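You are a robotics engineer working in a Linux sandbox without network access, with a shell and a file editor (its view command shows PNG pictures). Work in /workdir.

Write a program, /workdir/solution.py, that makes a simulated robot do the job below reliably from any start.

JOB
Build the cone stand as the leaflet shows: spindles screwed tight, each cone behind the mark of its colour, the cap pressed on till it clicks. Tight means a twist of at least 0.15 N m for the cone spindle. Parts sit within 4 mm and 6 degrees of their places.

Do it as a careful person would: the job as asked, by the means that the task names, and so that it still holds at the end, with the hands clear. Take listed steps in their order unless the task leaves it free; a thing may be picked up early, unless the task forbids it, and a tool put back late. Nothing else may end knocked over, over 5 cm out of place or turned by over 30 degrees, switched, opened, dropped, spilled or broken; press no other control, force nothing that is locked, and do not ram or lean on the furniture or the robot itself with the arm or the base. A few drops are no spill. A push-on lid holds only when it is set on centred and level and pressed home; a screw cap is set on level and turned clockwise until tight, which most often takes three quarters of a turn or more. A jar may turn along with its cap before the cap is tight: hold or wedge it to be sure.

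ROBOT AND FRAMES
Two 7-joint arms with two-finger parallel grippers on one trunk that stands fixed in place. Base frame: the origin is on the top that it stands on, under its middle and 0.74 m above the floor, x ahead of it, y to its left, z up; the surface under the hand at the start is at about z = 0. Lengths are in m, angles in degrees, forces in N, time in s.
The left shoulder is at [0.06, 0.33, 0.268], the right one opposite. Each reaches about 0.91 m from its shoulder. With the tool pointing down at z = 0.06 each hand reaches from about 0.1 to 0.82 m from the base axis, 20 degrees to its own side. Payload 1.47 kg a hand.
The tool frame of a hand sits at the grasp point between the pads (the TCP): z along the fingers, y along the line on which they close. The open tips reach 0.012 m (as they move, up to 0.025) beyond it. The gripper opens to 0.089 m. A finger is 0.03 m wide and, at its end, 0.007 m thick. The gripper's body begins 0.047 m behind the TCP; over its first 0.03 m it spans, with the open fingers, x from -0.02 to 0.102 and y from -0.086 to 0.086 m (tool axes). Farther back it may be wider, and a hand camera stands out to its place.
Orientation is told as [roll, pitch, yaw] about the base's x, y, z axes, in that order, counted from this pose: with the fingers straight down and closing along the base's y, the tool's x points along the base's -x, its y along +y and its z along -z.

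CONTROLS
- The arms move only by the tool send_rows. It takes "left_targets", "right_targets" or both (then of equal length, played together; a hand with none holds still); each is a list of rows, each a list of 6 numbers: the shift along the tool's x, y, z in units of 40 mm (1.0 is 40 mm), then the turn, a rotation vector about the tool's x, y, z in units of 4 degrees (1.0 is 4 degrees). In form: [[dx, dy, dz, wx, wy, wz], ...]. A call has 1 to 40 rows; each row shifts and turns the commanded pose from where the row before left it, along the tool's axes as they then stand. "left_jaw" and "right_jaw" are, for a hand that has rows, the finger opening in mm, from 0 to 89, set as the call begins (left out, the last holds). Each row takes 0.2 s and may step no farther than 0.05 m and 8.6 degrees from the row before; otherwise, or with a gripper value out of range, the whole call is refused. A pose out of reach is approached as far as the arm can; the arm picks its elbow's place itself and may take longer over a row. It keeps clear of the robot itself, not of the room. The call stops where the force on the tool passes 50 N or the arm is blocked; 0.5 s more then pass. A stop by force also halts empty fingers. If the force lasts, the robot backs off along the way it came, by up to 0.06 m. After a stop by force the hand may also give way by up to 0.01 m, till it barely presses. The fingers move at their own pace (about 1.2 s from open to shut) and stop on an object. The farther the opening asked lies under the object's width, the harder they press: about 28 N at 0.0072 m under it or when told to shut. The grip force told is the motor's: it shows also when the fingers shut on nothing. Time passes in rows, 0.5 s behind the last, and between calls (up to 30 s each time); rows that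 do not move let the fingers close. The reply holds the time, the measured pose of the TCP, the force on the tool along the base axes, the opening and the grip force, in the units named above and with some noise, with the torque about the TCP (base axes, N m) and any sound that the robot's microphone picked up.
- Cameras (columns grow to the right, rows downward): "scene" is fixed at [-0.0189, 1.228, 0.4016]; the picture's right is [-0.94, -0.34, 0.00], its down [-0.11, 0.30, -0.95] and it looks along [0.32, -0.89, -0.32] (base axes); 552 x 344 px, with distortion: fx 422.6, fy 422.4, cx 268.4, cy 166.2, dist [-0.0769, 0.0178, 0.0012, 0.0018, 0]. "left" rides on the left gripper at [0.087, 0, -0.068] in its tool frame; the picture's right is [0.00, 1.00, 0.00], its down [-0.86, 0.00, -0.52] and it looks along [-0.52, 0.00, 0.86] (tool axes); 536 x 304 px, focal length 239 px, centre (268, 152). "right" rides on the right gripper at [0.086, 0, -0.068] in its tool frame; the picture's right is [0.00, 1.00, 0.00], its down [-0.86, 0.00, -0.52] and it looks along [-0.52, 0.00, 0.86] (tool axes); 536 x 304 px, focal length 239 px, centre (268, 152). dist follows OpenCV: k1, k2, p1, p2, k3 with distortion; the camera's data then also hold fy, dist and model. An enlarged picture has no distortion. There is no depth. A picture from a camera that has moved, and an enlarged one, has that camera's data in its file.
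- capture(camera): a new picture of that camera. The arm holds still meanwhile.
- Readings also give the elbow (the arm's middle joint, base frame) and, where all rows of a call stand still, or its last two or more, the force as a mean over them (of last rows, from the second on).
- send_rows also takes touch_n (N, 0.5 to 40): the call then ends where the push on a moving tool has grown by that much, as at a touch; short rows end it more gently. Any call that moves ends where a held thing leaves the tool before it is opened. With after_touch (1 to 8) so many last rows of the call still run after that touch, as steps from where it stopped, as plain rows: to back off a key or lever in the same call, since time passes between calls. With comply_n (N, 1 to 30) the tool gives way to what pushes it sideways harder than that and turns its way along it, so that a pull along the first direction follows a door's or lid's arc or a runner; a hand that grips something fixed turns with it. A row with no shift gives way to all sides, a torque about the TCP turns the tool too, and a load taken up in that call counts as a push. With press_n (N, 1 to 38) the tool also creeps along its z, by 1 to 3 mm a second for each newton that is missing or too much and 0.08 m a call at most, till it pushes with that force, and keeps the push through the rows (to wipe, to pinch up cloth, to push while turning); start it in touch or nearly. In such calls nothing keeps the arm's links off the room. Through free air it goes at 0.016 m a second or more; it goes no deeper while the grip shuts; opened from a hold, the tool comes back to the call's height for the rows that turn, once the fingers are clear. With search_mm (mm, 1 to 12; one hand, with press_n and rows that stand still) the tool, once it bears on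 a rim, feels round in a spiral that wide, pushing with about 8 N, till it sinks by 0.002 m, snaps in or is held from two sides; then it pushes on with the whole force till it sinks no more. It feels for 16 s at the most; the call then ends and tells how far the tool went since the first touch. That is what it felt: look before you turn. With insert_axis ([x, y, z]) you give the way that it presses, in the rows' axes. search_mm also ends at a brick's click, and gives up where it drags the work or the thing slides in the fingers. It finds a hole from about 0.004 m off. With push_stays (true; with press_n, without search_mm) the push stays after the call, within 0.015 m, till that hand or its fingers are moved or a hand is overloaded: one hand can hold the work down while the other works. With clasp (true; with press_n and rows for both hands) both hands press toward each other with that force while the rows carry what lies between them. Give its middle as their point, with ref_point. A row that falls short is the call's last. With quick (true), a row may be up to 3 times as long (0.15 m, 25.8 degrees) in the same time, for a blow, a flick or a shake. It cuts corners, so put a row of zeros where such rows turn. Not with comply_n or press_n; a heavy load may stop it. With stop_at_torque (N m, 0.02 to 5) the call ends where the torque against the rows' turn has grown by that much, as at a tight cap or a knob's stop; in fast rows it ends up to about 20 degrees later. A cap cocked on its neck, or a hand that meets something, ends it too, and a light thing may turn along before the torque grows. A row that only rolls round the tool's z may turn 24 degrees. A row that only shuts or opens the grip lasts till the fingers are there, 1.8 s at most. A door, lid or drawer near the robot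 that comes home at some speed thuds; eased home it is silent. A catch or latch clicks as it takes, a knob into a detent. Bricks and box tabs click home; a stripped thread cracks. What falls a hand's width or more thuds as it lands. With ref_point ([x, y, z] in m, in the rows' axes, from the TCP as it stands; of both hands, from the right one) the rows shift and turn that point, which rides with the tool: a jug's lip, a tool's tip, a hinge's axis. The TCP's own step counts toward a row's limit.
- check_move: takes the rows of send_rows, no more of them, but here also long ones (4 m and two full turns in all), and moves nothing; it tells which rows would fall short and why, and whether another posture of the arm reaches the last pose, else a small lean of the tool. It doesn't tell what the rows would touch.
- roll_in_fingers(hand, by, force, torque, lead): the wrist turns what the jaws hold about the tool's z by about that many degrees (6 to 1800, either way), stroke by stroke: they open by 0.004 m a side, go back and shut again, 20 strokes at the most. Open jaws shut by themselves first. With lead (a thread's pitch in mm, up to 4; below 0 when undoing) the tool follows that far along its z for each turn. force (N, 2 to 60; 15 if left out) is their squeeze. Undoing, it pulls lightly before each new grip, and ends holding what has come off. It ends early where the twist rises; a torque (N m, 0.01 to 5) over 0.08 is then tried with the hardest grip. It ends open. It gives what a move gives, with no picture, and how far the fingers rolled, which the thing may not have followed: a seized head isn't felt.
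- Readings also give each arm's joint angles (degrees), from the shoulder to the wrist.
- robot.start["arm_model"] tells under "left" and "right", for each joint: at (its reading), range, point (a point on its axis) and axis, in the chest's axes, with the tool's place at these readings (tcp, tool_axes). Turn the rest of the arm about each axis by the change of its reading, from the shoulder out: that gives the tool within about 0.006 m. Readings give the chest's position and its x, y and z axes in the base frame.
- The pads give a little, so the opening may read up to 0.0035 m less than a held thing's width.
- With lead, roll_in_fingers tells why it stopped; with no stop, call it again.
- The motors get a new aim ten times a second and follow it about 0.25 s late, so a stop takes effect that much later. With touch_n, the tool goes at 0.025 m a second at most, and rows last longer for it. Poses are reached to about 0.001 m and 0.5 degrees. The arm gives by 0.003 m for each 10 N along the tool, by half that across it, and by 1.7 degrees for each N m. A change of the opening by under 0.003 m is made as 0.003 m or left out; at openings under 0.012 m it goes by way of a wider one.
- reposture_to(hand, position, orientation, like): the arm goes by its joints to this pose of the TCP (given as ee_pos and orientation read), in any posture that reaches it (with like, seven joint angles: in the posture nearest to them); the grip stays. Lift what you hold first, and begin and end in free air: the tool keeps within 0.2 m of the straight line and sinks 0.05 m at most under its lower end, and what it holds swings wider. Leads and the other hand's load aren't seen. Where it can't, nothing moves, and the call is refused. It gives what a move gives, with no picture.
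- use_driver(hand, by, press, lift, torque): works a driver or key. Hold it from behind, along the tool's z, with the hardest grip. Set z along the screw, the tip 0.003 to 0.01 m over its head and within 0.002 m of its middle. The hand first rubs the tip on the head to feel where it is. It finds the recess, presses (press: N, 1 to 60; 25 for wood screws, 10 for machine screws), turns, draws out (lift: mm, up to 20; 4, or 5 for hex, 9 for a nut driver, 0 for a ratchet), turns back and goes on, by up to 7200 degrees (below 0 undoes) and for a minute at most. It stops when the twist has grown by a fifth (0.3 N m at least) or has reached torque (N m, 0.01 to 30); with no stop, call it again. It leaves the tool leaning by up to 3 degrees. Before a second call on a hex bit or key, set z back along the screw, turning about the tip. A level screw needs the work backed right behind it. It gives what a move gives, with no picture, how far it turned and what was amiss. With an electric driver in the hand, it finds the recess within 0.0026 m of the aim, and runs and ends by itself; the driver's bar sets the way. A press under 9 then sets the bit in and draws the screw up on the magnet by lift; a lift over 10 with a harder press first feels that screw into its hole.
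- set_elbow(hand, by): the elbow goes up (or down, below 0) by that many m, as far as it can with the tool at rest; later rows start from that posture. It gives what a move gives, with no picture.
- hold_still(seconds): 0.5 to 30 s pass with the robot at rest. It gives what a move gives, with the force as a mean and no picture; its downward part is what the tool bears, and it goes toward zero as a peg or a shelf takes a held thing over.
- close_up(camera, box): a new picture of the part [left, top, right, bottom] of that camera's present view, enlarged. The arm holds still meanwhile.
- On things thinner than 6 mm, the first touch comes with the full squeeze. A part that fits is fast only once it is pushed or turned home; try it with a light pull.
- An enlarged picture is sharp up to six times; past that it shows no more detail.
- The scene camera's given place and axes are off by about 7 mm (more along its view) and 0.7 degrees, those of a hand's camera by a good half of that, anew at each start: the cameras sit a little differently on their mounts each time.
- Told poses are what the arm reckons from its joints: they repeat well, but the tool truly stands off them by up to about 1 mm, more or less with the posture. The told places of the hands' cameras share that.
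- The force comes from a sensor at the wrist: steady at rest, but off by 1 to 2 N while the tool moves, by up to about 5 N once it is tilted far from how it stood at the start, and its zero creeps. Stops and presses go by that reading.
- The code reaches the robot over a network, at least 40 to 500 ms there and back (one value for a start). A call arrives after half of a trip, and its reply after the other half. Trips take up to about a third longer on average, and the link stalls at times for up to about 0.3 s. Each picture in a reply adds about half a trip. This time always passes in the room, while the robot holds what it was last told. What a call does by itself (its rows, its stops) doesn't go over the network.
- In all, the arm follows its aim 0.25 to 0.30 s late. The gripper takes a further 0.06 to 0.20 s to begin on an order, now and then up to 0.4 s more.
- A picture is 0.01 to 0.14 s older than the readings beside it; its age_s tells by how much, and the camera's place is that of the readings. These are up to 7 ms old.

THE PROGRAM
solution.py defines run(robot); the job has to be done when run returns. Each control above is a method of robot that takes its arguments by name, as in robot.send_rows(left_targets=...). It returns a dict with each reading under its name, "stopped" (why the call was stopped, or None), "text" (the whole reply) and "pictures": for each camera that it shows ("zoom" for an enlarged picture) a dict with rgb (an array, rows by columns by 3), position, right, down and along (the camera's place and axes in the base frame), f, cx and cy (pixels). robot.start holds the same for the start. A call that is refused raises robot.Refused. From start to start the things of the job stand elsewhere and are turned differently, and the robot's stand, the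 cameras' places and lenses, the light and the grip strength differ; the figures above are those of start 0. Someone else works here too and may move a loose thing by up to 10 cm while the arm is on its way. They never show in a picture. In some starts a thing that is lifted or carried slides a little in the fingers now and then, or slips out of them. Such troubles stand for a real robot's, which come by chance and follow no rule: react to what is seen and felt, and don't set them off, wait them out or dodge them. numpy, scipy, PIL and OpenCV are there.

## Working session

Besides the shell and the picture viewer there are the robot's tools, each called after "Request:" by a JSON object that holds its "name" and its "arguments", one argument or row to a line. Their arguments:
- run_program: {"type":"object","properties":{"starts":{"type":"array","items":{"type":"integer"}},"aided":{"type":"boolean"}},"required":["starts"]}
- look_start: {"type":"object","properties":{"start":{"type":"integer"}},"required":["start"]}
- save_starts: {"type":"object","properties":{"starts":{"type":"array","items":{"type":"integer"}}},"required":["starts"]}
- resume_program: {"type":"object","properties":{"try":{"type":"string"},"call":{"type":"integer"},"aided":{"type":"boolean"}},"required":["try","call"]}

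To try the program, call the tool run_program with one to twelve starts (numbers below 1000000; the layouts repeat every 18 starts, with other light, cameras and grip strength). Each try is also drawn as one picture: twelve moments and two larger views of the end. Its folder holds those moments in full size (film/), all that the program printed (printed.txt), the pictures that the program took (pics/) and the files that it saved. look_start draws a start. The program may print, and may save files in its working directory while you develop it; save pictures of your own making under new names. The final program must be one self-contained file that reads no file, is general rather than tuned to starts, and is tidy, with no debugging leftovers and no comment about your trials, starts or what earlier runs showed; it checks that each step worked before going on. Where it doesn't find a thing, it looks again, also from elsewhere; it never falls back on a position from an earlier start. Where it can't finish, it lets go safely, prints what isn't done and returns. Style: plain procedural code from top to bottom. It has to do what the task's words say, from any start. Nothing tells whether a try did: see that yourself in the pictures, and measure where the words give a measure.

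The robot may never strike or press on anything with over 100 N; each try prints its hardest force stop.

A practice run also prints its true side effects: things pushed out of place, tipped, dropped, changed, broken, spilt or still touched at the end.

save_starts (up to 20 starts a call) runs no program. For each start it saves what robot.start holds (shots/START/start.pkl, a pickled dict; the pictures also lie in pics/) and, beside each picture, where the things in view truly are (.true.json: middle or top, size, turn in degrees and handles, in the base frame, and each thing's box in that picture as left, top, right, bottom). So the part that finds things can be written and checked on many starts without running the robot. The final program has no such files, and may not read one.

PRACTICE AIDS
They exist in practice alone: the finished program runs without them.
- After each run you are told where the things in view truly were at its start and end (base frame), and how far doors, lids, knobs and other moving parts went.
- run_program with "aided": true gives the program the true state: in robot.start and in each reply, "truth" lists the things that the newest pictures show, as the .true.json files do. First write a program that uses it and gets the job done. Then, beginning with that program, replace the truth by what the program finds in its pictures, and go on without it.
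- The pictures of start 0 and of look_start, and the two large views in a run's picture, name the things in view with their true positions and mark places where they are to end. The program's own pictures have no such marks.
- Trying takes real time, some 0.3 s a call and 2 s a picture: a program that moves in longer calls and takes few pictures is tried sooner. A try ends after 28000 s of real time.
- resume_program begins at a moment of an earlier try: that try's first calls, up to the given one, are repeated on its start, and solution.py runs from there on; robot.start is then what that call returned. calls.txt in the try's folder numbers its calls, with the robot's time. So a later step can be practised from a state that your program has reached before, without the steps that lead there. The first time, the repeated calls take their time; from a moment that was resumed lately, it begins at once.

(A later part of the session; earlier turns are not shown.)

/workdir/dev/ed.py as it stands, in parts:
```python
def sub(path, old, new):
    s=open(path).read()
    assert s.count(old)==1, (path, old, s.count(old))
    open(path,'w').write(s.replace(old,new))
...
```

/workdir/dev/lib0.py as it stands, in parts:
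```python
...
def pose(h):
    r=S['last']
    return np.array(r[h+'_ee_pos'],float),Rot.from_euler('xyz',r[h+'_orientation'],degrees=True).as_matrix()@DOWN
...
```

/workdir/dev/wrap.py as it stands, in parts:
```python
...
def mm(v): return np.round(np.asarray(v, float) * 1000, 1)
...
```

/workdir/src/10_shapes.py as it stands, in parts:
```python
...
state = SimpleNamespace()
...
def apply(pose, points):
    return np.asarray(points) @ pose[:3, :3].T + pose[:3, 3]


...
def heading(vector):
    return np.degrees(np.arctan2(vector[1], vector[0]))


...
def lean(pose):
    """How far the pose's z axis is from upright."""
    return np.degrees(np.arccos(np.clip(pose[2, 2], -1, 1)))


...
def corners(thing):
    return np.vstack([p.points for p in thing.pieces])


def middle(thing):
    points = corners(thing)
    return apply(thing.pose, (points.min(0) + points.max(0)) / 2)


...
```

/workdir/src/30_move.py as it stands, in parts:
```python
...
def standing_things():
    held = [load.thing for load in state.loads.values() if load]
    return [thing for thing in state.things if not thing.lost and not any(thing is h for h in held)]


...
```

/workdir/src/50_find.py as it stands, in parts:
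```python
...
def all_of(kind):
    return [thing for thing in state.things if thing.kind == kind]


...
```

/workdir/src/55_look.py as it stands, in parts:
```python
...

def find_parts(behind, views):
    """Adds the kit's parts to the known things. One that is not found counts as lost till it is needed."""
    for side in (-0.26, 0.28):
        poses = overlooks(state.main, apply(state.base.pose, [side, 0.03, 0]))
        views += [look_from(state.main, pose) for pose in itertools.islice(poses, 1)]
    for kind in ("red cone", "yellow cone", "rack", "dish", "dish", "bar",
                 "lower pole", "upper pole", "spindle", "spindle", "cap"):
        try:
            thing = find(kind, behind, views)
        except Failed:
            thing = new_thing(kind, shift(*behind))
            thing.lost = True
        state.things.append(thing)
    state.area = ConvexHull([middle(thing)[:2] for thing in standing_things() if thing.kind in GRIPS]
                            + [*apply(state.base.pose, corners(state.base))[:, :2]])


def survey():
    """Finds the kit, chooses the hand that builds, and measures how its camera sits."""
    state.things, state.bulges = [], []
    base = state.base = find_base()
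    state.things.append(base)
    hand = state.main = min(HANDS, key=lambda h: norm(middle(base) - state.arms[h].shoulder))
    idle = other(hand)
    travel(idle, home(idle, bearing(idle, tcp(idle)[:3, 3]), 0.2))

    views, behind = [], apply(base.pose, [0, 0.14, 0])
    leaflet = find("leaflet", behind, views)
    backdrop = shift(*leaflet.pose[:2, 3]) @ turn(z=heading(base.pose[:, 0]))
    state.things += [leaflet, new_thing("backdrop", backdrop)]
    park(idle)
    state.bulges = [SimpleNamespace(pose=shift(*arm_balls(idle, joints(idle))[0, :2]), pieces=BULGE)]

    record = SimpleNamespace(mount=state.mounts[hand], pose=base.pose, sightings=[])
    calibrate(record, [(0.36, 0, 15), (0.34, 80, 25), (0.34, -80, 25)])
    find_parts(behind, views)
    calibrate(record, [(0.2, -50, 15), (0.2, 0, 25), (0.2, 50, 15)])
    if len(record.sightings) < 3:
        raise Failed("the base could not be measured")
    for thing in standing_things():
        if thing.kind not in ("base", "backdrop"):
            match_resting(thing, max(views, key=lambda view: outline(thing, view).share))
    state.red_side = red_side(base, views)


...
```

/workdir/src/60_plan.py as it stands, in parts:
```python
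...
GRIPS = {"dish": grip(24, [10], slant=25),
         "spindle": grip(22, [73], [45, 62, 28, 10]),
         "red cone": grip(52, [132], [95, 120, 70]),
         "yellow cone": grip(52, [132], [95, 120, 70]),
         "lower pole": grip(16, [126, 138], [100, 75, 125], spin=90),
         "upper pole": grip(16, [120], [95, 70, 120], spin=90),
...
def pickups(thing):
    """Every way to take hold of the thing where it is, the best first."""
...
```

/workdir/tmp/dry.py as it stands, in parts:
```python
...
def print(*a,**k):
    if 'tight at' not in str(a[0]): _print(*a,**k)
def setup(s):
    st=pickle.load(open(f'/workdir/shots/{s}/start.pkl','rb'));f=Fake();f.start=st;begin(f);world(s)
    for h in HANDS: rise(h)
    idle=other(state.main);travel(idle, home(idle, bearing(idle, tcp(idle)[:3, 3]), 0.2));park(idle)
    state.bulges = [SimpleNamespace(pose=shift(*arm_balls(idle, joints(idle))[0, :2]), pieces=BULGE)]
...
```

```bash
cd /workdir; cat src/80_job.py; cat dev/wrap.py dev/build.sh
```

```text
# ---------------------------------------------------------------- putting parts in their places

def fit(carrier, height, entry):
    """What a part sits on, at which height, and how far above that it first meets it (in mm)."""
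    return SimpleNamespace(carrier=carrier, height=height / 1000, entry=entry / 1000)


FITS = {"dish": fit("base", SLAB_TOP, 24), "spindle": fit("base", 32, 12.4),
        "red cone": fit("base", 20, 107), "yellow cone": fit("base", 20, 107),
        "lower pole": fit("base", SLAB_TOP, 34), "upper pole": fit("lower pole", 122, 28),
        "bar": fit("upper pole", 140, 24), "cap": fit("upper pole", 156, 8)}
LOOK_HEIGHT = 0.045


def carrier_of(kind):
    return all_of(FITS[kind].carrier)[0]


def place_of(kind, side):
    """The pose that the part is to have, with its x axis along the base."""
    carrier = carrier_of(kind).pose
    quarter = 90 * round(heading((inv(carrier) @ state.base.pose)[:, 0]) / 90)
    return carrier @ turn(z=quarter) @ shift(side * STUD_X / 1000, 0, FITS[kind].height)


def part_at(kind, side):
    return next((thing for thing in all_of(kind) if thing.carrier and thing.side == side), None)


def plan_fitting(thing, choices, side):
    """The best way to bring the thing to its place with one of these grasps, or None."""
    place = place_of(thing.kind, side)
    goals = [place @ turn(z=spin) for spin in range(0, 360, GRIPS[thing.kind].spin)]
    plan = best_transfer(thing, [choice for choice in choices if choice.hand == state.main], goals,
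                         FITS[thing.kind].entry + LOOK_HEIGHT)
    if plan:
        plan.spin = inv(place) @ plan.goal
    return plan


def make_room(kind):
    """Moves a part to an open place now if the hand could hardly come at it beside the finished stand."""
    thing = all_of(kind)[0]
    state.things.append(new_thing("finished stand", state.base.pose))
    later = [pickup for pickup in pickups(thing) if pickup.hand == state.main and pickup.cost < 6]
    state.things.pop()
    plan = not later and plan_detour(thing, pickups(thing), thing.pose)
    if plan:
        carry(thing, plan)


def take_part(kind, side):
    """Gets a part into the hand so that it can go to its place, setting it up anew if that is easier."""
    for hand, load in state.loads.items():
        if load:
            load.tries += 1
            plan = measure_load(hand) and load.tries < 3 and plan_fitting(load.thing, [load], side)
            if plan and plan.cost < 6 and load.thing.kind == kind:
                return plan
            put_aside(hand)
    for _ in range(5):
        options = [(thing, pickups(thing)) for thing in all_of(kind) if not thing.carrier and not thing.lost]
        plans = [(plan.cost, thing, plan, None) for thing, choices in options
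                 for plan in [plan_fitting(thing, choices, side)] if plan]
        if all(cost > 5 for cost, *_ in plans):
            plans += [(plan.cost + 0.5 + 3 * thing.detours, thing, plan, carry) for thing, choices in options
                      for plan in [plan_detour(thing, choices, thing.pose)] if plan]
        if all(cost > 9 for cost, *_ in plans):
            plans += [(plan.cost / 2 + 8 + 3 * thing.detours, thing, plan, shove) for thing, _ in options
                      for plan in [plan_shove(thing)] if plan]
        if not plans:
            break
        _, thing, plan, preparation = min(plans, key=lambda entry: entry[0])
        if not preparation:
            pick(thing, plan.pickup)
            return plan
        preparation(thing, plan)
    raise Failed("there is no way to take the %s" % kind)


def step_aside(hand, thing):
    """Moves the hand sideways, if need be, till its load does not hide the thing."""
    load, start, options = state.loads[hand], state.aims[hand], []
    for side in (0, 0.04, -0.04, 0.08, -0.08):
        pose = start @ shift(y=side)
        angles = posture(hand, pose, joints(hand))
        if not side or (angles is not None and path_clearance(hand, angles, line_of(start, pose)) > 0.012):
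            load.thing.pose = pose @ inv(load.grasp)
            options.append((min(outline(thing, blank_view(hand, pose)).share, 0.45), -abs(side), side))
    check_load(hand)
    if max(options)[2]:
        move(hand, start @ shift(y=max(options)[2]))


def measure_carrier(hand, kind):
    """Measures anew what a part of this kind is to sit on."""
    carrier = carrier_of(kind)
    before, points = carrier.pose, features(carrier)
    if carrier is state.base:
        frame, spread = before, [0.002, 0.002, 0, 0, 0, 0.7]
    else:
        frame, spread = state.base.pose @ shift(z=0.035), [0.0005, 0.0005, 0.0005, 0.7, 0.7, 1.2]
    view = take(hand, points[points[:, 2] > points[:, 2].max() - 0.06], 0.025)
    sighting = match(carrier, view, frame, spread, [0.006, 0.006, 0, 0, 0, 0])
    measured, carrier.pose = carrier.pose, before
    if sighting.shown >= 30 and sighting.support < 0.4:
        state.base.lost = True
        raise Failed("the %s is not where it was" % carrier.kind)
    sight = camera(view)[:3, 3] - before[:3, 3]
    is_from_above = sight[2] > 0.6 * norm(sight)
    if sighting.shown >= 30 and (is_from_above or carrier is not state.base or apart(measured, before) > 0.004):
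        put(carrier, measured)


def hops(hand, goal, entry):
    """Lowers the held part at its place and tells how far it got past the rim.

    Asked again, it lifts the part and tries the likeliest spot that is left.
    """
    load = state.loads[hand]
    thing = load.thing
    spots = np.mgrid[-0.005:0.005:41j, -0.005:0.005:41j].reshape(2, -1).T
    sight = (middle(thing) - (tcp(hand) @ state.mounts[hand])[:3, 3])[:2]
    along = spots @ sight / norm(sight)
    chance = np.exp(-0.5 * ((spots ** 2).sum(1) - 0.6 * along ** 2) / 0.001 ** 2)
    if move(hand, raised(goal, entry + 0.005) @ load.grasp, 0.005, touch_n=5)["stopped"]:
        raise Failed("the %s met something above its place" % thing.kind)
    for _ in range(40):
        offset = spots[cv2.blur(chance.reshape(41, 41), (3, 3)).argmax()]
        height = max(thing.pose[2, 3] - goal[2, 3], entry - 0.001) + 0.002
        over = shift(*offset, height) @ goal @ load.grasp
        send(hand, [raised(state.aims[hand], max(0, (over - state.aims[hand])[2, 3])), over, over])
        lower(hand, height - entry + 0.006)
        landed = (thing.pose - goal)[:3, 3]
        if landed[2] > entry + 0.004:
            raise Failed("the %s met something above its place" % thing.kind)
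        yield entry - landed[2]
        chance *= 1 - 0.9 * np.exp(-(norm(spots - landed[:2], axis=1) / 0.0007) ** 4)
    raise Failed("the %s does not go into its place" % thing.kind)


def slide_home(hand, goal, entry):
    """Finds the hole or peg with the held part and lets the part down to its seat, giving way where it sticks."""
    thing = state.loads[hand].thing
    rest = steady_force(hand)
    next(sunk for sunk in hops(hand, goal, entry) if sunk > 0.004)
    for _ in range(8):
        lower(hand, max(thing.pose[2, 3] - goal[2, 3], 0) + 0.002, 4)
        if thing.pose[2, 3] - goal[2, 3] < 0.003:
            return
        push = steady_force(hand) - rest
        move(hand, shift(*np.clip(push[:2] / 3000, -0.001, 0.001), 0.001) @ tcp(hand))
    raise Failed("the %s jams above its place" % thing.kind)


def settle_in(thing, side):
    """Looks, from up to three sides, whether a part that is not in sight elsewhere sits in its place."""
    hand, kind = state.main, thing.kind
    place = place_of(kind, side)
    for pose in itertools.chain([None], itertools.islice(overlooks(hand, place[:3, 3]), 2)):
        if pose is not None:
            travel(hand, pose)
        probe = new_thing(kind, place)
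        spread = [0.001, 0.001, 0.004, 1, 1, 2 * (GRIPS[kind].spin >= 90)]
        sighting = match(probe, take(hand, features(probe)), place, spread, [0.002, 0.002, 0.008, 0, 0, 0])
        off = inv(place) @ probe.pose
        highest = 0.004 + (FITS[kind].entry if kind in ("spindle", "cap") else 0)
        if sighting.shown >= 40 and sighting.support > 0.5 and off[2, 3] < highest and lean(off) < 5:
            thing.pose, thing.carrier, thing.side, thing.lost = place, carrier_of(kind), side, False
            return True
    return False


def put_on(kind, side):
    hand, entry = state.main, FITS[kind].entry
    plan = take_part(kind, side)
    load = state.loads[hand]
    planned = plan.goal @ load.grasp
    state.tried.append(planned)
    travel(hand, raised(planned, plan.rise), plan.angles)
    if not measure_load(hand):
        raise Failed("the %s cannot be made out between the fingers" % kind)
    step_aside(hand, carrier_of(kind))
    measure_carrier(hand, kind)
    goal = place_of(kind, side) @ plan.spin
    if not is_like(goal @ load.grasp, planned, 0.008, 4):
        raise Failed("the %s has slid between the fingers, or its place has shifted" % kind)
    state.retreats[hand] = raised(goal @ load.grasp, plan.rise)
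    move_freely(hand, state.retreats[hand])
    if kind == "spindle":
        start_thread(hand, goal, entry)
    elif kind == "cap":
        push_on(hand, goal, entry)
    else:
        slide_home(hand, goal, entry)
    let_go(hand)
    load.thing.lost = True
    retreat(hand)
    if not settle_in(load.thing, side):
        raise Failed("the %s is not seen in its place" % kind)
    state.tried.pop()


# ---------------------------------------------------------------- screwing and pressing

PITCH = 0.00125
TIGHT = 0.15


def start_thread(hand, goal, entry):
    """Sets the held spindle over its stud, where the thread keeps it upright."""
    next(sunk for sunk in hops(hand, goal, entry) if sunk > 0.002)
    lower(hand, 0.003)


def sweep(hand, centre, room, sign):
    """How far the hand can turn that way about its own axis."""
    arm, angle = state.arms[hand], 0
    while abs(angle) < 110:
        further = angle + 10 * sign
        if (abs(joints(hand)[6] + further * arm.signs[6] * arm.tool[2, 2]) > 150
                or clearance(moved_balls(centre @ turn(z=further), hand_balls(0.03)), room) < 0.012):
            break
        angle = further
    return angle


def roll(hand, centre, end, step, pitch=0.0, **options):
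    """Turns the hand about its axis to this angle from the centre pose. Tells whether something stopped it."""
    start = rotation_vector(inv(centre) @ state.aims[hand])[2]
    poses = [centre @ turn(z=angle) @ shift(z=(angle - start) * pitch / 360)
             for angle in np.linspace(start, end, int(abs(end - start) / step) + 2)]
    return bool(send(hand, poses, **options)["stopped"])


def twist(hand):
    return state.reading[hand + "_moment"][2]


def pull_tight(hand, rest):
    """Turns on in small steps. Returns the twist that two of the readings reached."""
    twists = [0, 0]
    for _ in range(14):
        send(hand, [state.aims[hand] @ turn(z=3)])
        twists = sorted(twists + [twist(hand) - rest])
        if twists[-2] > 1.6 * TIGHT:
            break
    return twists[-2]


def tighten(spindle):
    """Screws the spindle down stroke by stroke, till the twist is well above what the job asks."""
    hand = state.main
    pickup = next((p for p in pickups(spindle) if p.hand == hand and p.tilt == 0), None)
    if not pickup:
        raise Failed("the hand cannot come at the spindle from above")
    state.tried.append(spindle.pose @ pickup.grasp)
    travel(hand, spindle.pose @ pickup.grasp @ shift(z=-BACK_OFF), pickup.angles)
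    set_jaw(hand, pickup.opening)
    measure_carrier(hand, "spindle")
    centre, state.retreats[hand] = spindle.pose @ pickup.grasp, tcp(hand)
    if move(hand, centre, 0.005, touch_n=5)["stopped"] or apart(tcp(hand), centre) > 0.003:
        raise Failed("the fingers met something on the way to the spindle")
    first, last = (sweep(hand, centre, surroundings(spindle)[2], sign) for sign in (-1, 1))
    turned, is_down, wanted = 0, False, 1.4 * TIGHT
    while last - first > 45 and turned < 4000:
        roll(hand, centre, first, 23)
        act("hold_still", seconds=0.5)
        rest, reached = twist(hand), 0
        set_jaw(hand, 0)
        if gap(hand) < 0.012:
            spindle.carrier, spindle.lost = None, True
            raise Failed("the spindle is not between the fingers")
        if is_down:
            reached, wanted = pull_tight(hand, rest), max(wanted - 0.01, 1.1 * TIGHT)
            is_down = reached > TIGHT / 2
        else:
            is_down = roll(hand, centre, last, 14, PITCH, stop_at_torque=0.1)
        turned += last - first
        set_jaw(hand, 0.028)
        state.retreats[hand] = tcp(hand) @ shift(z=-BACK_OFF)
        if reached > wanted:
            print("The spindle is tight at %.2f N m." % reached)
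            spindle.done = True
            state.tried.pop()
            retreat(hand)
            return measure_carrier(hand, "spindle")
    raise Failed("the spindle does not get tight")


def has_clicked():
    sounds = [line for line in state.reading["text"].splitlines() if line.startswith("heard")]
    return any("snap" in line or "click" in line for line in sounds)


def push_down(hand, thing, most):
    """Pushes down millimetre by millimetre, up to that force. A click marks the thing as done."""
    rest = force(hand)[2]
    for _ in range(30):
        send(hand, [raised(state.aims[hand], -0.001)])
        thing.done |= has_clicked()
        if force(hand)[2] - rest > (min(most, 12) if thing.done else most):
            break
    send(hand, [raised(tcp(hand), 0.0005)])


def push_on(hand, goal, entry):
    """Sets the held cap on the pole's tip and pushes it as hard as the fingers hold it."""
    cap = state.loads[hand].thing
    for sunk in hops(hand, goal, entry):
        if sunk > 0.0015:
            push_down(hand, cap, 15)
            if cap.done or cap.pose[2, 3] - goal[2, 3] < entry / 2:
                return


def press_home(cap):
    """Presses on the cap with the shut fingertips till it clicks."""
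    hand = state.main
    yaw = bearing(hand, middle(cap)) + 180
    over = shift(*middle(cap)[:2], top(cap) + finger_tip(0) + 0.01) @ turn(z=yaw) @ DOWN
    travel(hand, raised(over, 0.04))
    set_jaw(hand, 0)
    state.retreats[hand] = tcp(hand)
    move(hand, over, 0.005, touch_n=3)
    lower(hand, 0.009)
    push_down(hand, cap, 32)
    retreat(hand)
    if not cap.done:
        raise Failed("no click was heard")


# ---------------------------------------------------------------- the job

def begin(robot):
    vars(state).clear()
    state.robot, state.reading = robot, robot.start
    state.things, state.bulges, state.tried, state.greys = [], [], [], {}
    state.loads, state.retreats = dict.fromkeys(HANDS), dict.fromkeys(HANDS)
    state.aims = {hand: tcp(hand) for hand in HANDS}
    state.arms = {hand: straight_arm(robot.start["arm_model"][hand], robot.start["chest position"]) for hand in HANDS}
    state.mounts = {hand: mount_of(hand, robot.start["pictures"][hand]) for hand in HANDS}
    state.lenses = {hand: new_view(hand, robot.start["pictures"][hand]) for hand in HANDS}
    state.red_side = 1


def open_steps():
    """The leaflet's steps that are not done yet, in its order."""
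    steps = [("dish", -1), ("dish", 1), ("spindle", -1), ("spindle", 1), ("yellow cone", -state.red_side),
             ("red cone", state.red_side), ("lower pole", 0), ("upper pole", 0), ("bar", 0), ("cap", 0)]
    return [step for step in steps if not (part_at(*step) and part_at(*step).done)]


def recover(kind, side=None):
    """Takes the hands out of the work, and finds the base and the parts of this kind again if they are lost."""
    for hand in HANDS:
        if state.retreats[hand] is not None and not state.loads[hand]:
            set_jaw(hand, max(gap(hand), 0.03))
        retreat(hand)
    for thing in [state.base] + all_of(kind):
        may_be_in = thing.kind == kind and side is not None and not part_at(kind, side)
        if thing.lost and not (may_be_in and settle_in(thing, side)):
            find_again(thing)


def prepare(kind):
    recover(kind)
    for hand in HANDS:
        put_aside(hand)
    make_room(kind)


def do_step(kind, side):
    recover(kind, side)
    if not part_at(kind, side):
        put_on(kind, side)
    part = part_at(kind, side)
    if kind == "spindle":
        tighten(part)
    if kind == "cap" and not part.done:
        press_home(part)
    part.done = True


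def persist(tries, action, *arguments):
    """Does the action, beginning anew when it fails. Tells whether it was done."""
    for _ in range(tries):
        try:
            action(*arguments)
            return True
        except Failed as trouble:
            print("Trouble: %s." % trouble)
    return False


def inspect():
    """Looks over the stand. A part that is not seen in its place counts as not done."""
    hand = state.main
    views = [look_from(hand, pose) for pose in itertools.islice(overlooks(hand, middle(state.base)), 3)]
    for part in state.things:
        if part.carrier:
            sightings = [match_resting(new_thing(part.kind, part.pose), view, 0.004) for view in views]
            supports = [sighting.support for sighting in sightings if sighting.share > 0.3]
            if supports and max(supports) < 0.3:
                part.carrier, part.lost, part.done = None, True, False


def stand_back(hand):
    """Lets go of what is still held and takes the hand clear of the work."""
    retreat(hand)
    put_aside(hand)
    rise(hand)
    if hand == state.main:
        park(hand)


def build():
    for _ in range(2):
        while open_steps():
            if not persist(8, do_step, *open_steps()[0]):
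                return
        persist(2, inspect)
        if not open_steps():
            return


def run(robot):
    begin(robot)
    if persist(3, survey):
        for kind in ("bar", "cap"):
            persist(3, prepare, kind)
        build()
        for hand in HANDS:
            persist(3, stand_back, hand)
    for kind, side in open_steps():
        print("Not done: the %s%s." % (kind, ("", " on the second stud", " on the first stud")[side]))


# ======================= development wrapper (not part of the final program) =======================
import os, pickle, time, traceback, json, glob, copy, sys
np.set_printoptions(precision=4, suppress=True, linewidth=220)
DEV = SimpleNamespace(calls=0, views=[], truth=None, log=None, t0=time.time(), shots=0)
def say(*a):
    DEV.log.write(' '.join(str(x) for x in a) + '\n'); DEV.log.flush()
def mm(v): return np.round(np.asarray(v, float) * 1000, 1)
def prt(*a):
    say('PRINT', *a); sys.stdout.write(' '.join(str(x) for x in a) + '\n')
print = prt
_act = act
def act(control, **k):
    DEV.calls += 1
    hand = k.get('hand') or k.get('camera') or ('left' if 'left_targets' in k else 'right' if 'right_targets' in k else getattr(state, 'main', 'left'))
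    short = {a: (len(b) if a.endswith('targets') else np.round(b, 3).tolist() if a != 'like' else np.round(b).astype(int).tolist()) for a, b in k.items() if a not in ('hand', 'camera', 'box', 'position', 'orientation')}
    try: r = _act(control, **k)
    except Failed as e:
        say(f'#{DEV.calls} {control} {short} REFUSED {e}'); raise
    if r.get('truth') is not None: DEV.truth = r['truth']
    extra = ' | '.join(l for l in r['text'].split('\n') if l.strip() and not l.startswith(('time_s', 'left_', 'right_', 'chest', 'left joints', 'right joints', 'truth')))
    if 'left_ee_pos' in r:
        say(f"#{DEV.calls} t{r['time_s']:.0f} {control[:6]} {hand[0]} {str(short).replace(hand + '_', '').replace(chr(39), '')} p{mm(r[hand + '_ee_pos'])} F{r[hand + '_contact_force']} M{r[hand + '_moment']} g{r[hand + '_finger_gap'] * 1e3:.1f}", ('q' + str(joints(hand).round().astype(int)).replace('  ', ' ')), 'STOP ' + r['stopped'] if r['stopped'] else '', extra[:400])
    elif control == 'check_move' and 'every row' not in extra: say(f'#{DEV.calls} check', extra[:400])
    return r
_new_view = new_view
def new_view(hand, picture):
    v = _new_view(hand, picture); v.n = len(DEV.views)
    DEV.views.append(v.n)
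    pickle.dump(dict(hand=hand, tool=v.tool, f=v.f, rgb=np.asarray(picture['rgb']), centre=v.centre, robot=v.robot, mount=state.mounts[hand], call=DEV.calls,
                     truth=DEV.truth, things=[(t.kind, t.pose, t.lost, bool(t.carrier)) for t in state.things], gap=gap(hand), load=state.loads[hand] and (state.loads[hand].thing.kind, state.loads[hand].grasp)), open(f'v{v.n:03d}.pkl', 'wb'))
    return v
def overlay(thing, view, sighting, text):
    im = np.ascontiguousarray(view.rgb.astype(np.uint8)[:, :, ::-1])
    o = outline(thing, view)
    for p in project(view, apply(thing.pose, o.points)): cv2.circle(im, (int(p[0] * 8), int(p[1] * 8)), 8, (255, 0, 255), -1, cv2.LINE_AA, 3)
    close = np.abs(sighting.misses) < max(1, 0.0007 / sighting.pixel)
    for p in project(view, apply(thing.pose, sighting.points[close])): cv2.circle(im, (int(p[0] * 8), int(p[1] * 8)), 8, (0, 255, 0), -1, cv2.LINE_AA, 3)
    cv2.putText(im, text, (3, 14), 0, .45, (0, 0, 0), 3); cv2.putText(im, text, (3, 14), 0, .45, (255, 255, 255), 1)
    cv2.imwrite(f'o{DEV.shots:03d}.jpg', im); DEV.shots += 1
_match = match
def match(thing, view, frame, spread, span=None):
    before = thing.pose
    s = _match(thing, view, frame, spread, span)
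    if view.f > 250 or state.loads[view.hand]:
        d = inv(frame) @ thing.pose @ inv(before) @ frame
        say(f'   match o{DEV.shots} v{view.n} {thing.kind} sup {s.support:.2f} n {s.shown} share {s.share:.2f} d {mm(d[:3, 3])} {rotation_vector(d).round(1)} at {mm(thing.pose[:3, 3])}')
        overlay(thing, view, s, f'o{DEV.shots} v{view.n} {thing.kind} {s.support:.2f}')
    return s
def checkpoint(tag):
    keep = {k: v for k, v in vars(state).items() if k not in ('robot', 'reading')}
    pickle.dump((keep, DEV.calls), open(f'c{DEV.calls:03d}.pkl', 'wb'))
    say(f'CHECKPOINT {DEV.calls} {tag} real {time.time() - DEV.t0:.0f}')
def wrap(name, before=None, after=None):
    inner = globals()[name]
    def outer(*a, **k):
        if before: before(*a, **k)
        r = inner(*a, **k)
        if after: after(r, *a, **k)
        return r
    globals()[name] = outer
wrap('pick', lambda t, p: say('PLAN pick', t.kind, p.hand, 'tilt', p.tilt, 'cost', round(p.cost, 1), 'at', mm(t.pose[:3, 3]), 'lean', round(lean(t.pose)), p.angles.round()))
wrap('set_down', lambda h, p: say('DETOUR to', mm(p.goal[:3, 3]), 'lean', round(lean(p.goal)), 'cost', round(p.cost, 1), p.angles.round()))
wrap('shove', lambda t, p: say('PLAN shove', t.kind, 'cost', round(p.cost, 1), mm(p.start[:3, 3]), mm(p.end[:3, 3]), 'lean', round(lean(p.start @ DOWN)), p.angles.round()))
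wrap('do_step', None, lambda r, k, s: checkpoint('done ' + k))
wrap('survey', None, lambda r: checkpoint('surveyed'))
wrap('tighten', lambda s: checkpoint('before tighten'))
wrap('press_home', lambda s: checkpoint('before press'))
wrap('let_go', lambda h: say('   seated', state.loads[h].thing.kind, mm(state.loads[h].thing.pose[:3, 3]), 'lean', round(lean(state.loads[h].thing.pose), 1)))
wrap('find_again', None, lambda r, t: say('NOTE found', t.kind, mm(t.pose[:3, 3]), 'lean', round(lean(t.pose))))
wrap('pull_tight', None, lambda r, h, rest: say('NOTE twist', round(r, 3), 'rest', rest))
wrap('sweep', None, lambda r, *a: say('   stroke', r))
_match_resting = match_resting
def match_resting(thing, view, span=0.012):
    s = _match_resting(thing, view, span)
    if span == 0.004 and view.f < 250: say('NOTE inspect', view.n, thing.kind, 'sup', round(s.support, 2), 'share', round(s.share, 2), mm(thing.pose[:3, 3]))
    return s
_hops = hops
def hops(hand, goal, entry):
    for sunk in _hops(hand, goal, entry):
        say('   rim' , mm((state.loads[hand].thing.pose - goal)[:2, 3]), 'sunk', mm(sunk), force(hand))
        yield sunk
def layout_of(start):
    return int(np.argmin([norm(np.r_[d['left_ee_pos'], d['right_ee_pos']] - np.r_[start['left_ee_pos'], start['right_ee_pos']]) for d in (pickle.load(open(f'/workdir/shots/{s}/start.pkl', 'rb')) for s in range(18))]))
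def restore(robot):
    keep, DEV.calls = pickle.load(open(RESUME, 'rb'))
    vars(state).update(keep); state.robot = robot; state.reading = robot.start
    for t in state.things:
        t.pieces = SHAPES[t.kind]
    state.tried = getattr(state, 'tried', []); state.bulges = getattr(state, 'bulges', [])
    for arm in state.arms.values(): arm.column.pieces = COLUMN
    if 'left_ee_pos' not in robot.start: act('hold_still', seconds=0.5)
_run = run
def run(robot):
    DEV.log = open('log.txt', 'w')
    try:
        if RESUME:
            restore(robot); resumed()
        else: _run(robot)
    except Exception:
        say(traceback.format_exc()); sys.stdout.write(traceback.format_exc())
    finally:
        say('END real', round(time.time() - DEV.t0), 'calls', DEV.calls, 'views', len(DEV.views))
#!/bin/bash
# usage: build.sh final | build.sh dev [extra files...]   (RESUME=path for a resumed run)
cd /workdir
if [ "$1" = final ]; then cat src/*.py > solution.py
else shift; { cat src/*.py; echo "RESUME = '$RESUME'"; cat "$@" /dev/null; cat dev/wrap.py; cat dev/post.py 2>/dev/null; } > solution.py; fi
python3 -c "import ast;ast.parse(open('/workdir/solution.py').read())" && wc -l solution.py
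```

```bash
cd /workdir; cat tmp/dry.py; cat tmp/lg.sh; nproc; free -g
```

```text
# kinematic dry run without vision:  dry.py "[layouts]" [seed]
__name__='x'
exec(open('/workdir/tmp/t3.py').read().split('def pick(t,p)')[0])
class Fake:
    class Refused(Exception): pass
    def put(s,h,pose,q):
        r=dict(state.reading);r[h+'_ee_pos']=pose[:3,3].tolist();r[h+'_orientation']=Rotation.from_matrix((pose@DOWN)[:3,:3]).as_euler('xyz',degrees=True).tolist();r[h+'_joint angles']=list(q);r['stopped']=None;r['text']='heard: snap';return r
    def send_rows(s,**k):
        h='left' if 'left_targets' in k else 'right';pose=state.aims[h];q=joints(h)
        for row in k[h+'_targets']:
            pose=pose@shift(*np.array(row[:3])*.04)@turn(*np.array(row[3:])*4)
        q2=posture(h,pose,q)
        if q2 is None: print('      unreachable',mm(pose[:3,3]));pose=tcp(h);q2=q
        r=s.put(h,pose,q2)
        if h+'_jaw' in k: r[h+'_finger_gap']=k[h+'_jaw']/1000 or getattr(s,'width',0)
        return r
    def reposture_to(s,hand,position,orientation,like):
        pose=shift(*position);pose[:3,:3]=Rotation.from_euler('xyz',orientation,degrees=True).as_matrix()
        way=np.linspace(joints(hand),like,40);c=path_clearance(hand,way,forward(hand,way)[1])
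        if c<.028: print('      narrow',mm(c),mm(position))
        return s.put(hand,pose@DOWN,like)
    def check_move(s,**k): return dict(text='every row is in reach')
    def hold_still(s,**k): return state.reading
take=lambda *a,**k:None
notice_changes=lambda v:False
look_at=lambda *a:None
measure_load=lambda h:True
measure_carrier=lambda *a:None
def settle_in(thing,side):
    thing.pose,thing.carrier,thing.side,thing.lost=place_of(thing.kind,side),carrier_of(thing.kind),side,False;return True
def pull_tight(*a): return .25
_roll=roll
def roll(*a,**k): _roll(*a,**k);return True
_sweep=sweep
def sweep(*a):
    r=_sweep(*a)
    if abs(r)<80: print('      sweep',r)
    return r
def inspect():
    for pose in itertools.islice(overlooks(state.main, middle(state.base)), 3): travel(state.main,pose)
_pick=pick
def pick(t,p):
    state.robot.width=GRIPS[t.kind].width
    if p.cost>3.5 or lean(t.pose)>30: print('   pick',t.kind,'tilt',p.tilt,'cost',round(p.cost,1),p.angles.round())
    _pick(t,p)
_set_down=set_down
def set_down(h,p): print('   detour',state.loads[h].thing.kind,round(lean(p.goal)),mm(p.goal[:2,3]),round(p.cost,1));_set_down(h,p)
def find_again(t): t.lost=False
_shove=shove
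def shove(t,p): print('   shove',t.kind,'cost',round(p.cost,1),mm(p.start[:3,3]),mm(p.end[:3,3]),'lean',round(lean(p.start@DOWN)),p.angles.round());_shove(t,p)
_print=print
def print(*a,**k):
    if 'tight at' not in str(a[0]): _print(*a,**k)
def setup(s):
    st=pickle.load(open(f'/workdir/shots/{s}/start.pkl','rb'));f=Fake();f.start=st;begin(f);world(s)
    for h in HANDS: rise(h)
    idle=other(state.main);travel(idle, home(idle, bearing(idle, tcp(idle)[:3, 3]), 0.2));park(idle)
    state.bulges = [SimpleNamespace(pose=shift(*arm_balls(idle, joints(idle))[0, :2]), pieces=BULGE)]
def shuffle(rng):
    for t in state.things:
        if t.kind in GRIPS and not t.kind.endswith('pole') and rng.random()<.3:
            for _ in range(50):
                a=rng.uniform(0,6.3);old=t.pose;t.pose=shift(*rng.uniform(.04,.1)*np.array([np.cos(a),np.sin(a)]))@old
                pts=apply(t.pose,corners(t))
                if clearance(np.c_[pts,np.zeros(len(pts))],surroundings(t)[1])>.02: break
                t.pose=old
for s in eval(sys.argv[1]):
    t0=time.time();setup(s);print('layout',s,'idle at',mm(tcp(other(state.main))[:3,3]))
    if len(sys.argv)>2: shuffle(np.random.default_rng(int(sys.argv[2])+s*100))
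    survey=lambda:None
    begin0,begin=begin,lambda r:None
    run(None);begin=begin0
    print('   end',mm(tcp(state.main)[:3,3]),'time',round(time.time()-t0),flush=True)
#!/bin/bash
# condensed log: lg.sh rundir [from-regex] 
grep -E "match|PLAN|DETOUR|rim|  in |seated|stud|stroke|CHECK|PRINT|STOP|REFUSED|check|END|heard|sound|click|thud|crack|NOTE" $1/log.txt | sed -E 's/ +/ /g; s/\[ /[/g; s/ \]/]/g; s/; the commanded pose.*//; s/\(the readings are from after the stop\)//' | cut -c1-${W:-190}
2
               total        used        free      shared  buff/cache   available
Mem:               3           0           3           0           0           3
Swap:              0           0           0
```

View /workdir/shots/13/pics/000_scene.png

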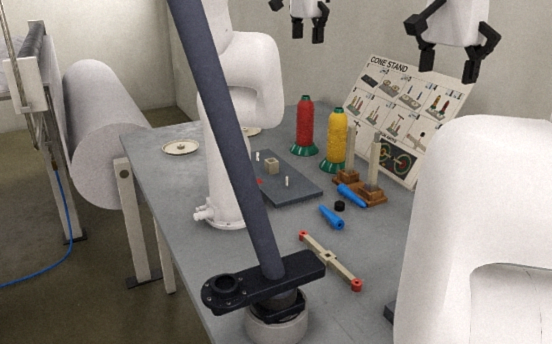

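```bash
cd /workdir; dev/build.sh final; cat tmp/t3.py | head -40; cat > tmp/sh1.py <<'EOF'
import sys
sys.argv=['x','[]']
exec(open('/workdir/tmp/dry.py').read())
setup(13)
for t in state.things: print(t.kind, mm(t.pose[:3,3]), mm(middle(t)), round(lean(t.pose)), round(heading(t.pose[:,2])) if lean(t.pose)>30 else round(heading(t.pose[:,0])))
print(state.area.points[state.area.vertices])
for sp in all_of('spindle'):
    print(mm(middle(sp)), [(p.tilt, round(p.cost,1)) for p in pickups(sp)[:5]])
EOF
python3 tmp/sh1.py
```

```text
1901 solution.py
exec(open('/workdir/dev/off.py').read())
def show(p,what):
    k=p.pickup;pose=thing.pose@k.grasp
    print(f'   {thing.kind} {what} {k.hand[0]} cost {k.cost:.1f}/{p.cost:.1f} tilt {k.tilt} slant {lean(pose@DOWN):.0f} roll {np.degrees(np.arcsin(pose[2,1])):.0f} tip {apply(k.grasp,[0,0,.025])[2]*1e3:.0f} open {k.opening*1e3:.0f} q',k.angles.round().astype(int),'->',p.angles.round().astype(int),mm(p.goal[:2,3]) if what!='direct' else '')
def world(s):
    st=pickle.load(open(f'/workdir/shots/{s}/start.pkl','rb'))
    state.reading=st;state.arms={h:straight_arm(st['arm_model'][h],st['chest position']) for h in HANDS};state.loads=dict.fromkeys(HANDS)
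    state.things=truth_things(s);state.base=all_of('base')[0]
    lf=all_of('leaflet')
    if lf: state.things.append(new_thing('backdrop',shift(*lf[0].pose[:2,3])@turn(z=heading(state.base.pose[:,0]))))
    state.main='left' if state.base.pose[1,3]>0 else 'right';state.red_side=1
    state.area=ConvexHull([middle(t)[:2] for t in state.things if t.kind in GRIPS]+[*apply(state.base.pose, corners(state.base))[:, :2]])
def pick(t,p):
    global thing
    thing=t;state.loads[p.hand]=None
def set_down(h,p):
    show(p,'stand' if lean(p.goal)<5 else 'lie');thing.pose=p.goal;thing.detours+=1
if __name__=='__main__':
  for s in eval(sys.argv[1]):
    world(s)
    print('layout',s,[(t.kind,mm(middle(t)[:2]).round().tolist(),round(lean(t.pose))) for t in state.things if t.kind in('spindle','cap')]);t0=time.time()
    make_room('bar');make_room('cap')
    for kind,side in open_steps():
        try:p=take_part(kind,side)
        except Failed as e: print('   FAIL',e);continue
        if p.cost>3.2 or lean(thing.pose)>30:show(p,'direct')
        thing.pose,thing.carrier,thing.side=p.goal,carrier_of(kind),side
        if kind=='spindle':
            q=[c for c in pickups(thing) if c.hand==state.main and c.tilt==0]
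            if not q or q[0].cost>3:print('      tighten',q and (round(q[0].cost,1),q[0].angles.round()))
    print('   time',round(time.time()-t0,1),flush=True)
dish [ 61. 763.   0.] [ 61. 763.   7.] 0 -124
yellow cone [416. 425.   0.] [416. 425.  86.] 0 -9
dish [300. 800.   0.] [300. 800.   7.] 0 -43
red cone [400. 567.   0.] [400. 567.  86.] 0 30
lower pole [385. 325.  12.] [385. 325.  87.] 0 -90
upper pole [385. 235.  12.] [385. 235.  94.] 0 -90
bar [159.  88.   0.] [159.  88.   8.] 0 -88
spindle [241.2 163.   13.3] [247. 210.  10.] 94 83
spindle [341.3 297.4  13.3] [343. 250.  10.] 94 -88
cap [292. 234.   0.] [292. 234.   9.] 0 2
base [225. 450.   0.] [225. 450.  26.] 0 -90
leaflet [613. 417.   0.] [613.  417.  132.3] 0 -95
rack [385. 280.   0.] [385.  280.   16.5] 0 -90
backdrop [613. 417.   0.] [823. 417. 500.] 0 -90
[[0.061 0.763]
 [0.159 0.088]
 [0.385 0.235]
 [0.416 0.425]
 [0.4   0.567]
 [0.3   0.8  ]]
[247. 210.  10.] [(np.int64(-105), np.float64(1.1)), (np.int64(-120), np.float64(1.5)), (np.int64(-105), np.float64(1.7)), (105, np.float64(2.0)), (np.int64(-105), np.float64(2.1))]
[343. 250.  10.] [(90, np.float64(10.1)), (np.int64(-90), np.float64(10.2))]
```

```bash
cd /workdir; cat dev/ed.py; python3 - <<'EOF'
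import re
p='/workdir/src/55_look.py';s=open(p).read()
old=s[s.index("    state.area = ConvexHull([middle(thing)[:2] for thing in standing_things() if thing.kind in GRIPS]"):s.index("\n\ndef survey")]
new='''    state.area = kit_area()
'''
s=s.replace(old,new)
s=s.replace('''def find_parts(behind, views):''','''def kit_area():
    """The stretch of table between the robot, the kit and the leaflet."""
    points = [[[0, 0, 0]]] + [apply(t.pose, corners(t)) for t in standing_things() if t.kind in ("base", "leaflet")]
    return ConvexHull(np.vstack(points + [middle(t) for t in standing_things() if t.kind in GRIPS])[:, :2])


def find_parts(behind, views):''')
open(p,'w').write(s)
p='/workdir/tmp/t3.py';s=open(p).read()
s=re.sub(r"state.area=ConvexHull.*","state.area=kit_area()",s)
open(p,'w').write(s)
EOF
dev/build.sh final; python3 tmp/dry.py "[13]"
```

```text
def sub(path, old, new):
    s=open(path).read()
    assert s.count(old)==1, (path, old, s.count(old))
    open(path,'w').write(s.replace(old,new))
def cut(path, start, end, new):
    s=open(path).read()
    i=s.index(start); j=s.index(end,i) if end else len(s)
    open(path,'w').write(s[:i]+new+s[j:])
1906 solution.py
layout 13 idle at [ 135.3 -536.8  650. ]
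   pick spindle tilt -105 cost 1.1 [ 43. -34.   2. 167.  -9.  54. -46.]
   detour spindle 94 [245.3  67.7] 5.8
   pick spindle tilt -65 cost 2.8 [ -81.   31.  102.  149.   -5.   49. -108.]
   shove spindle cost 5.5 [332.4 316.9  31. ] [336.7 192.9  31. ] lean 28 [ 30. -43.  -4. 178. -43.  45. -33.]
   pick spindle tilt -55 cost 3.4 [100.  32. -50. 114.  -0.  76. 140.]
   end [135.3 536.6 650. ] time 70
```

```bash
cd /workdir; dev/build.sh dev
```

```text
2011 solution.py
```

Request:
{"name": "run_program", "arguments": {
  "starts": [67,46],
  "aided": true
}}

```text
start 67: the program ran to its end; ended at 1100 s after 601 calls; force stops 0; side effects: none; picture: runs/019_start67/film.png
truly, at the start (base frame, m): cone dish middle [0.061, 0.763, 0.007], turned -124.0 degrees; thread cone middle [0.416, 0.425, 0.084], turned -9.0 degrees; cone dish middle [0.3, 0.8, 0.007], turned -43.0 degrees; thread cone middle [0.4, 0.567, 0.084], turned 30.0 degrees; lower pole middle [0.385, 0.325, 0.087], turned -90.0 degrees; upper pole middle [0.385, 0.235, 0.094], turned -90.0 degrees; thread guide bar middle [0.159, 0.088, 0.008], turned -88.0 degrees; cone spindle middle [0.247, 0.21, 0.01], turned 83.0 degrees; cone spindle middle [0.343, 0.25, 0.01], turned -88.0 degrees; pole cap middle [0.292, 0.234, 0.009], turned 2.0 degrees; leaflet middle [0.613, 0.417, 0.133], turned -95.0 degrees; base foam middle [0.29, -0.095, 0.012], turned 0.0 degrees; cone stand base middle [0.225, 0.45, 0.026], turned -90.0 degrees; latex layer middle [0.29, -0.183, 0.012], turned 0.0 degrees; pocket spring middle [0.355, -0.274, 0.05], turned 70.0 degrees
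truly, at the end (base frame, m): cone dish middle [0.225, 0.535, 0.025], turned -162.0 degrees; thread cone middle [0.226, 0.536, 0.105], turned 26.0 degrees; cone dish middle [0.225, 0.365, 0.025], turned -96.0 degrees; thread cone middle [0.226, 0.365, 0.105], turned 18.0 degrees; lower pole middle [0.226, 0.45, 0.093], turned 0.0 degrees; upper pole middle [0.226, 0.451, 0.222], turned -90.0 degrees; thread guide bar middle [0.227, 0.45, 0.288], turned 90.0 degrees; pole cap middle [0.226, 0.451, 0.305], turned 116.0 degrees
The spindle is tight at 0.23 N m.
The spindle is tight at 0.21 N m.

start 46: the program ran to its end; ended at 917 s after 572 calls; force stops 0; side effects: none; picture: runs/019_start46/film.png
truly, at the start (base frame, m): cone dish middle [0.09, 0.084, 0.007], turned -130.0 degrees; thread cone middle [0.393, -0.065, 0.084], turned 41.0 degrees; cone dish middle [0.219, 0.199, 0.007], turned 170.0 degrees; thread cone middle [0.301, 0.03, 0.084], turned 65.0 degrees; lower pole middle [0.467, -0.134, 0.087], turned -45.0 degrees; upper pole middle [0.53, -0.198, 0.094], turned -45.0 degrees; thread guide bar middle [0.596, -0.335, 0.008], turned 55.0 degrees; cone spindle middle [0.423, -0.273, 0.01], turned -102.0 degrees; cone spindle middle [0.495, -0.251, 0.01], turned -41.0 degrees; pole cap middle [0.288, -0.386, 0.009], turned 27.0 degrees; leaflet middle [0.549, 0.066, 0.133], turned -48.0 degrees; cone stand base middle [0.265, -0.159, 0.026], turned -45.0 degrees
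truly, at the end (base frame, m): cone dish middle [0.326, -0.219, 0.025], turned 166.0 degrees; thread cone middle [0.206, -0.099, 0.105], turned 29.0 degrees; cone dish middle [0.205, -0.099, 0.025], turned 153.0 degrees; thread cone middle [0.326, -0.219, 0.105], turned 29.0 degrees; lower pole middle [0.265, -0.159, 0.093], turned -135.0 degrees; upper pole middle [0.265, -0.159, 0.222], turned -45.0 degrees; thread guide bar middle [0.265, -0.158, 0.288], turned -45.0 degrees; pole cap middle [0.265, -0.159, 0.305], turned 72.0 degrees
The spindle is tight at 0.26 N m.
Trouble: the spindle slipped out of the fingers.
Trouble: the spindle slipped out of the fingers.
The spindle is tight at 0.24 N m.
```

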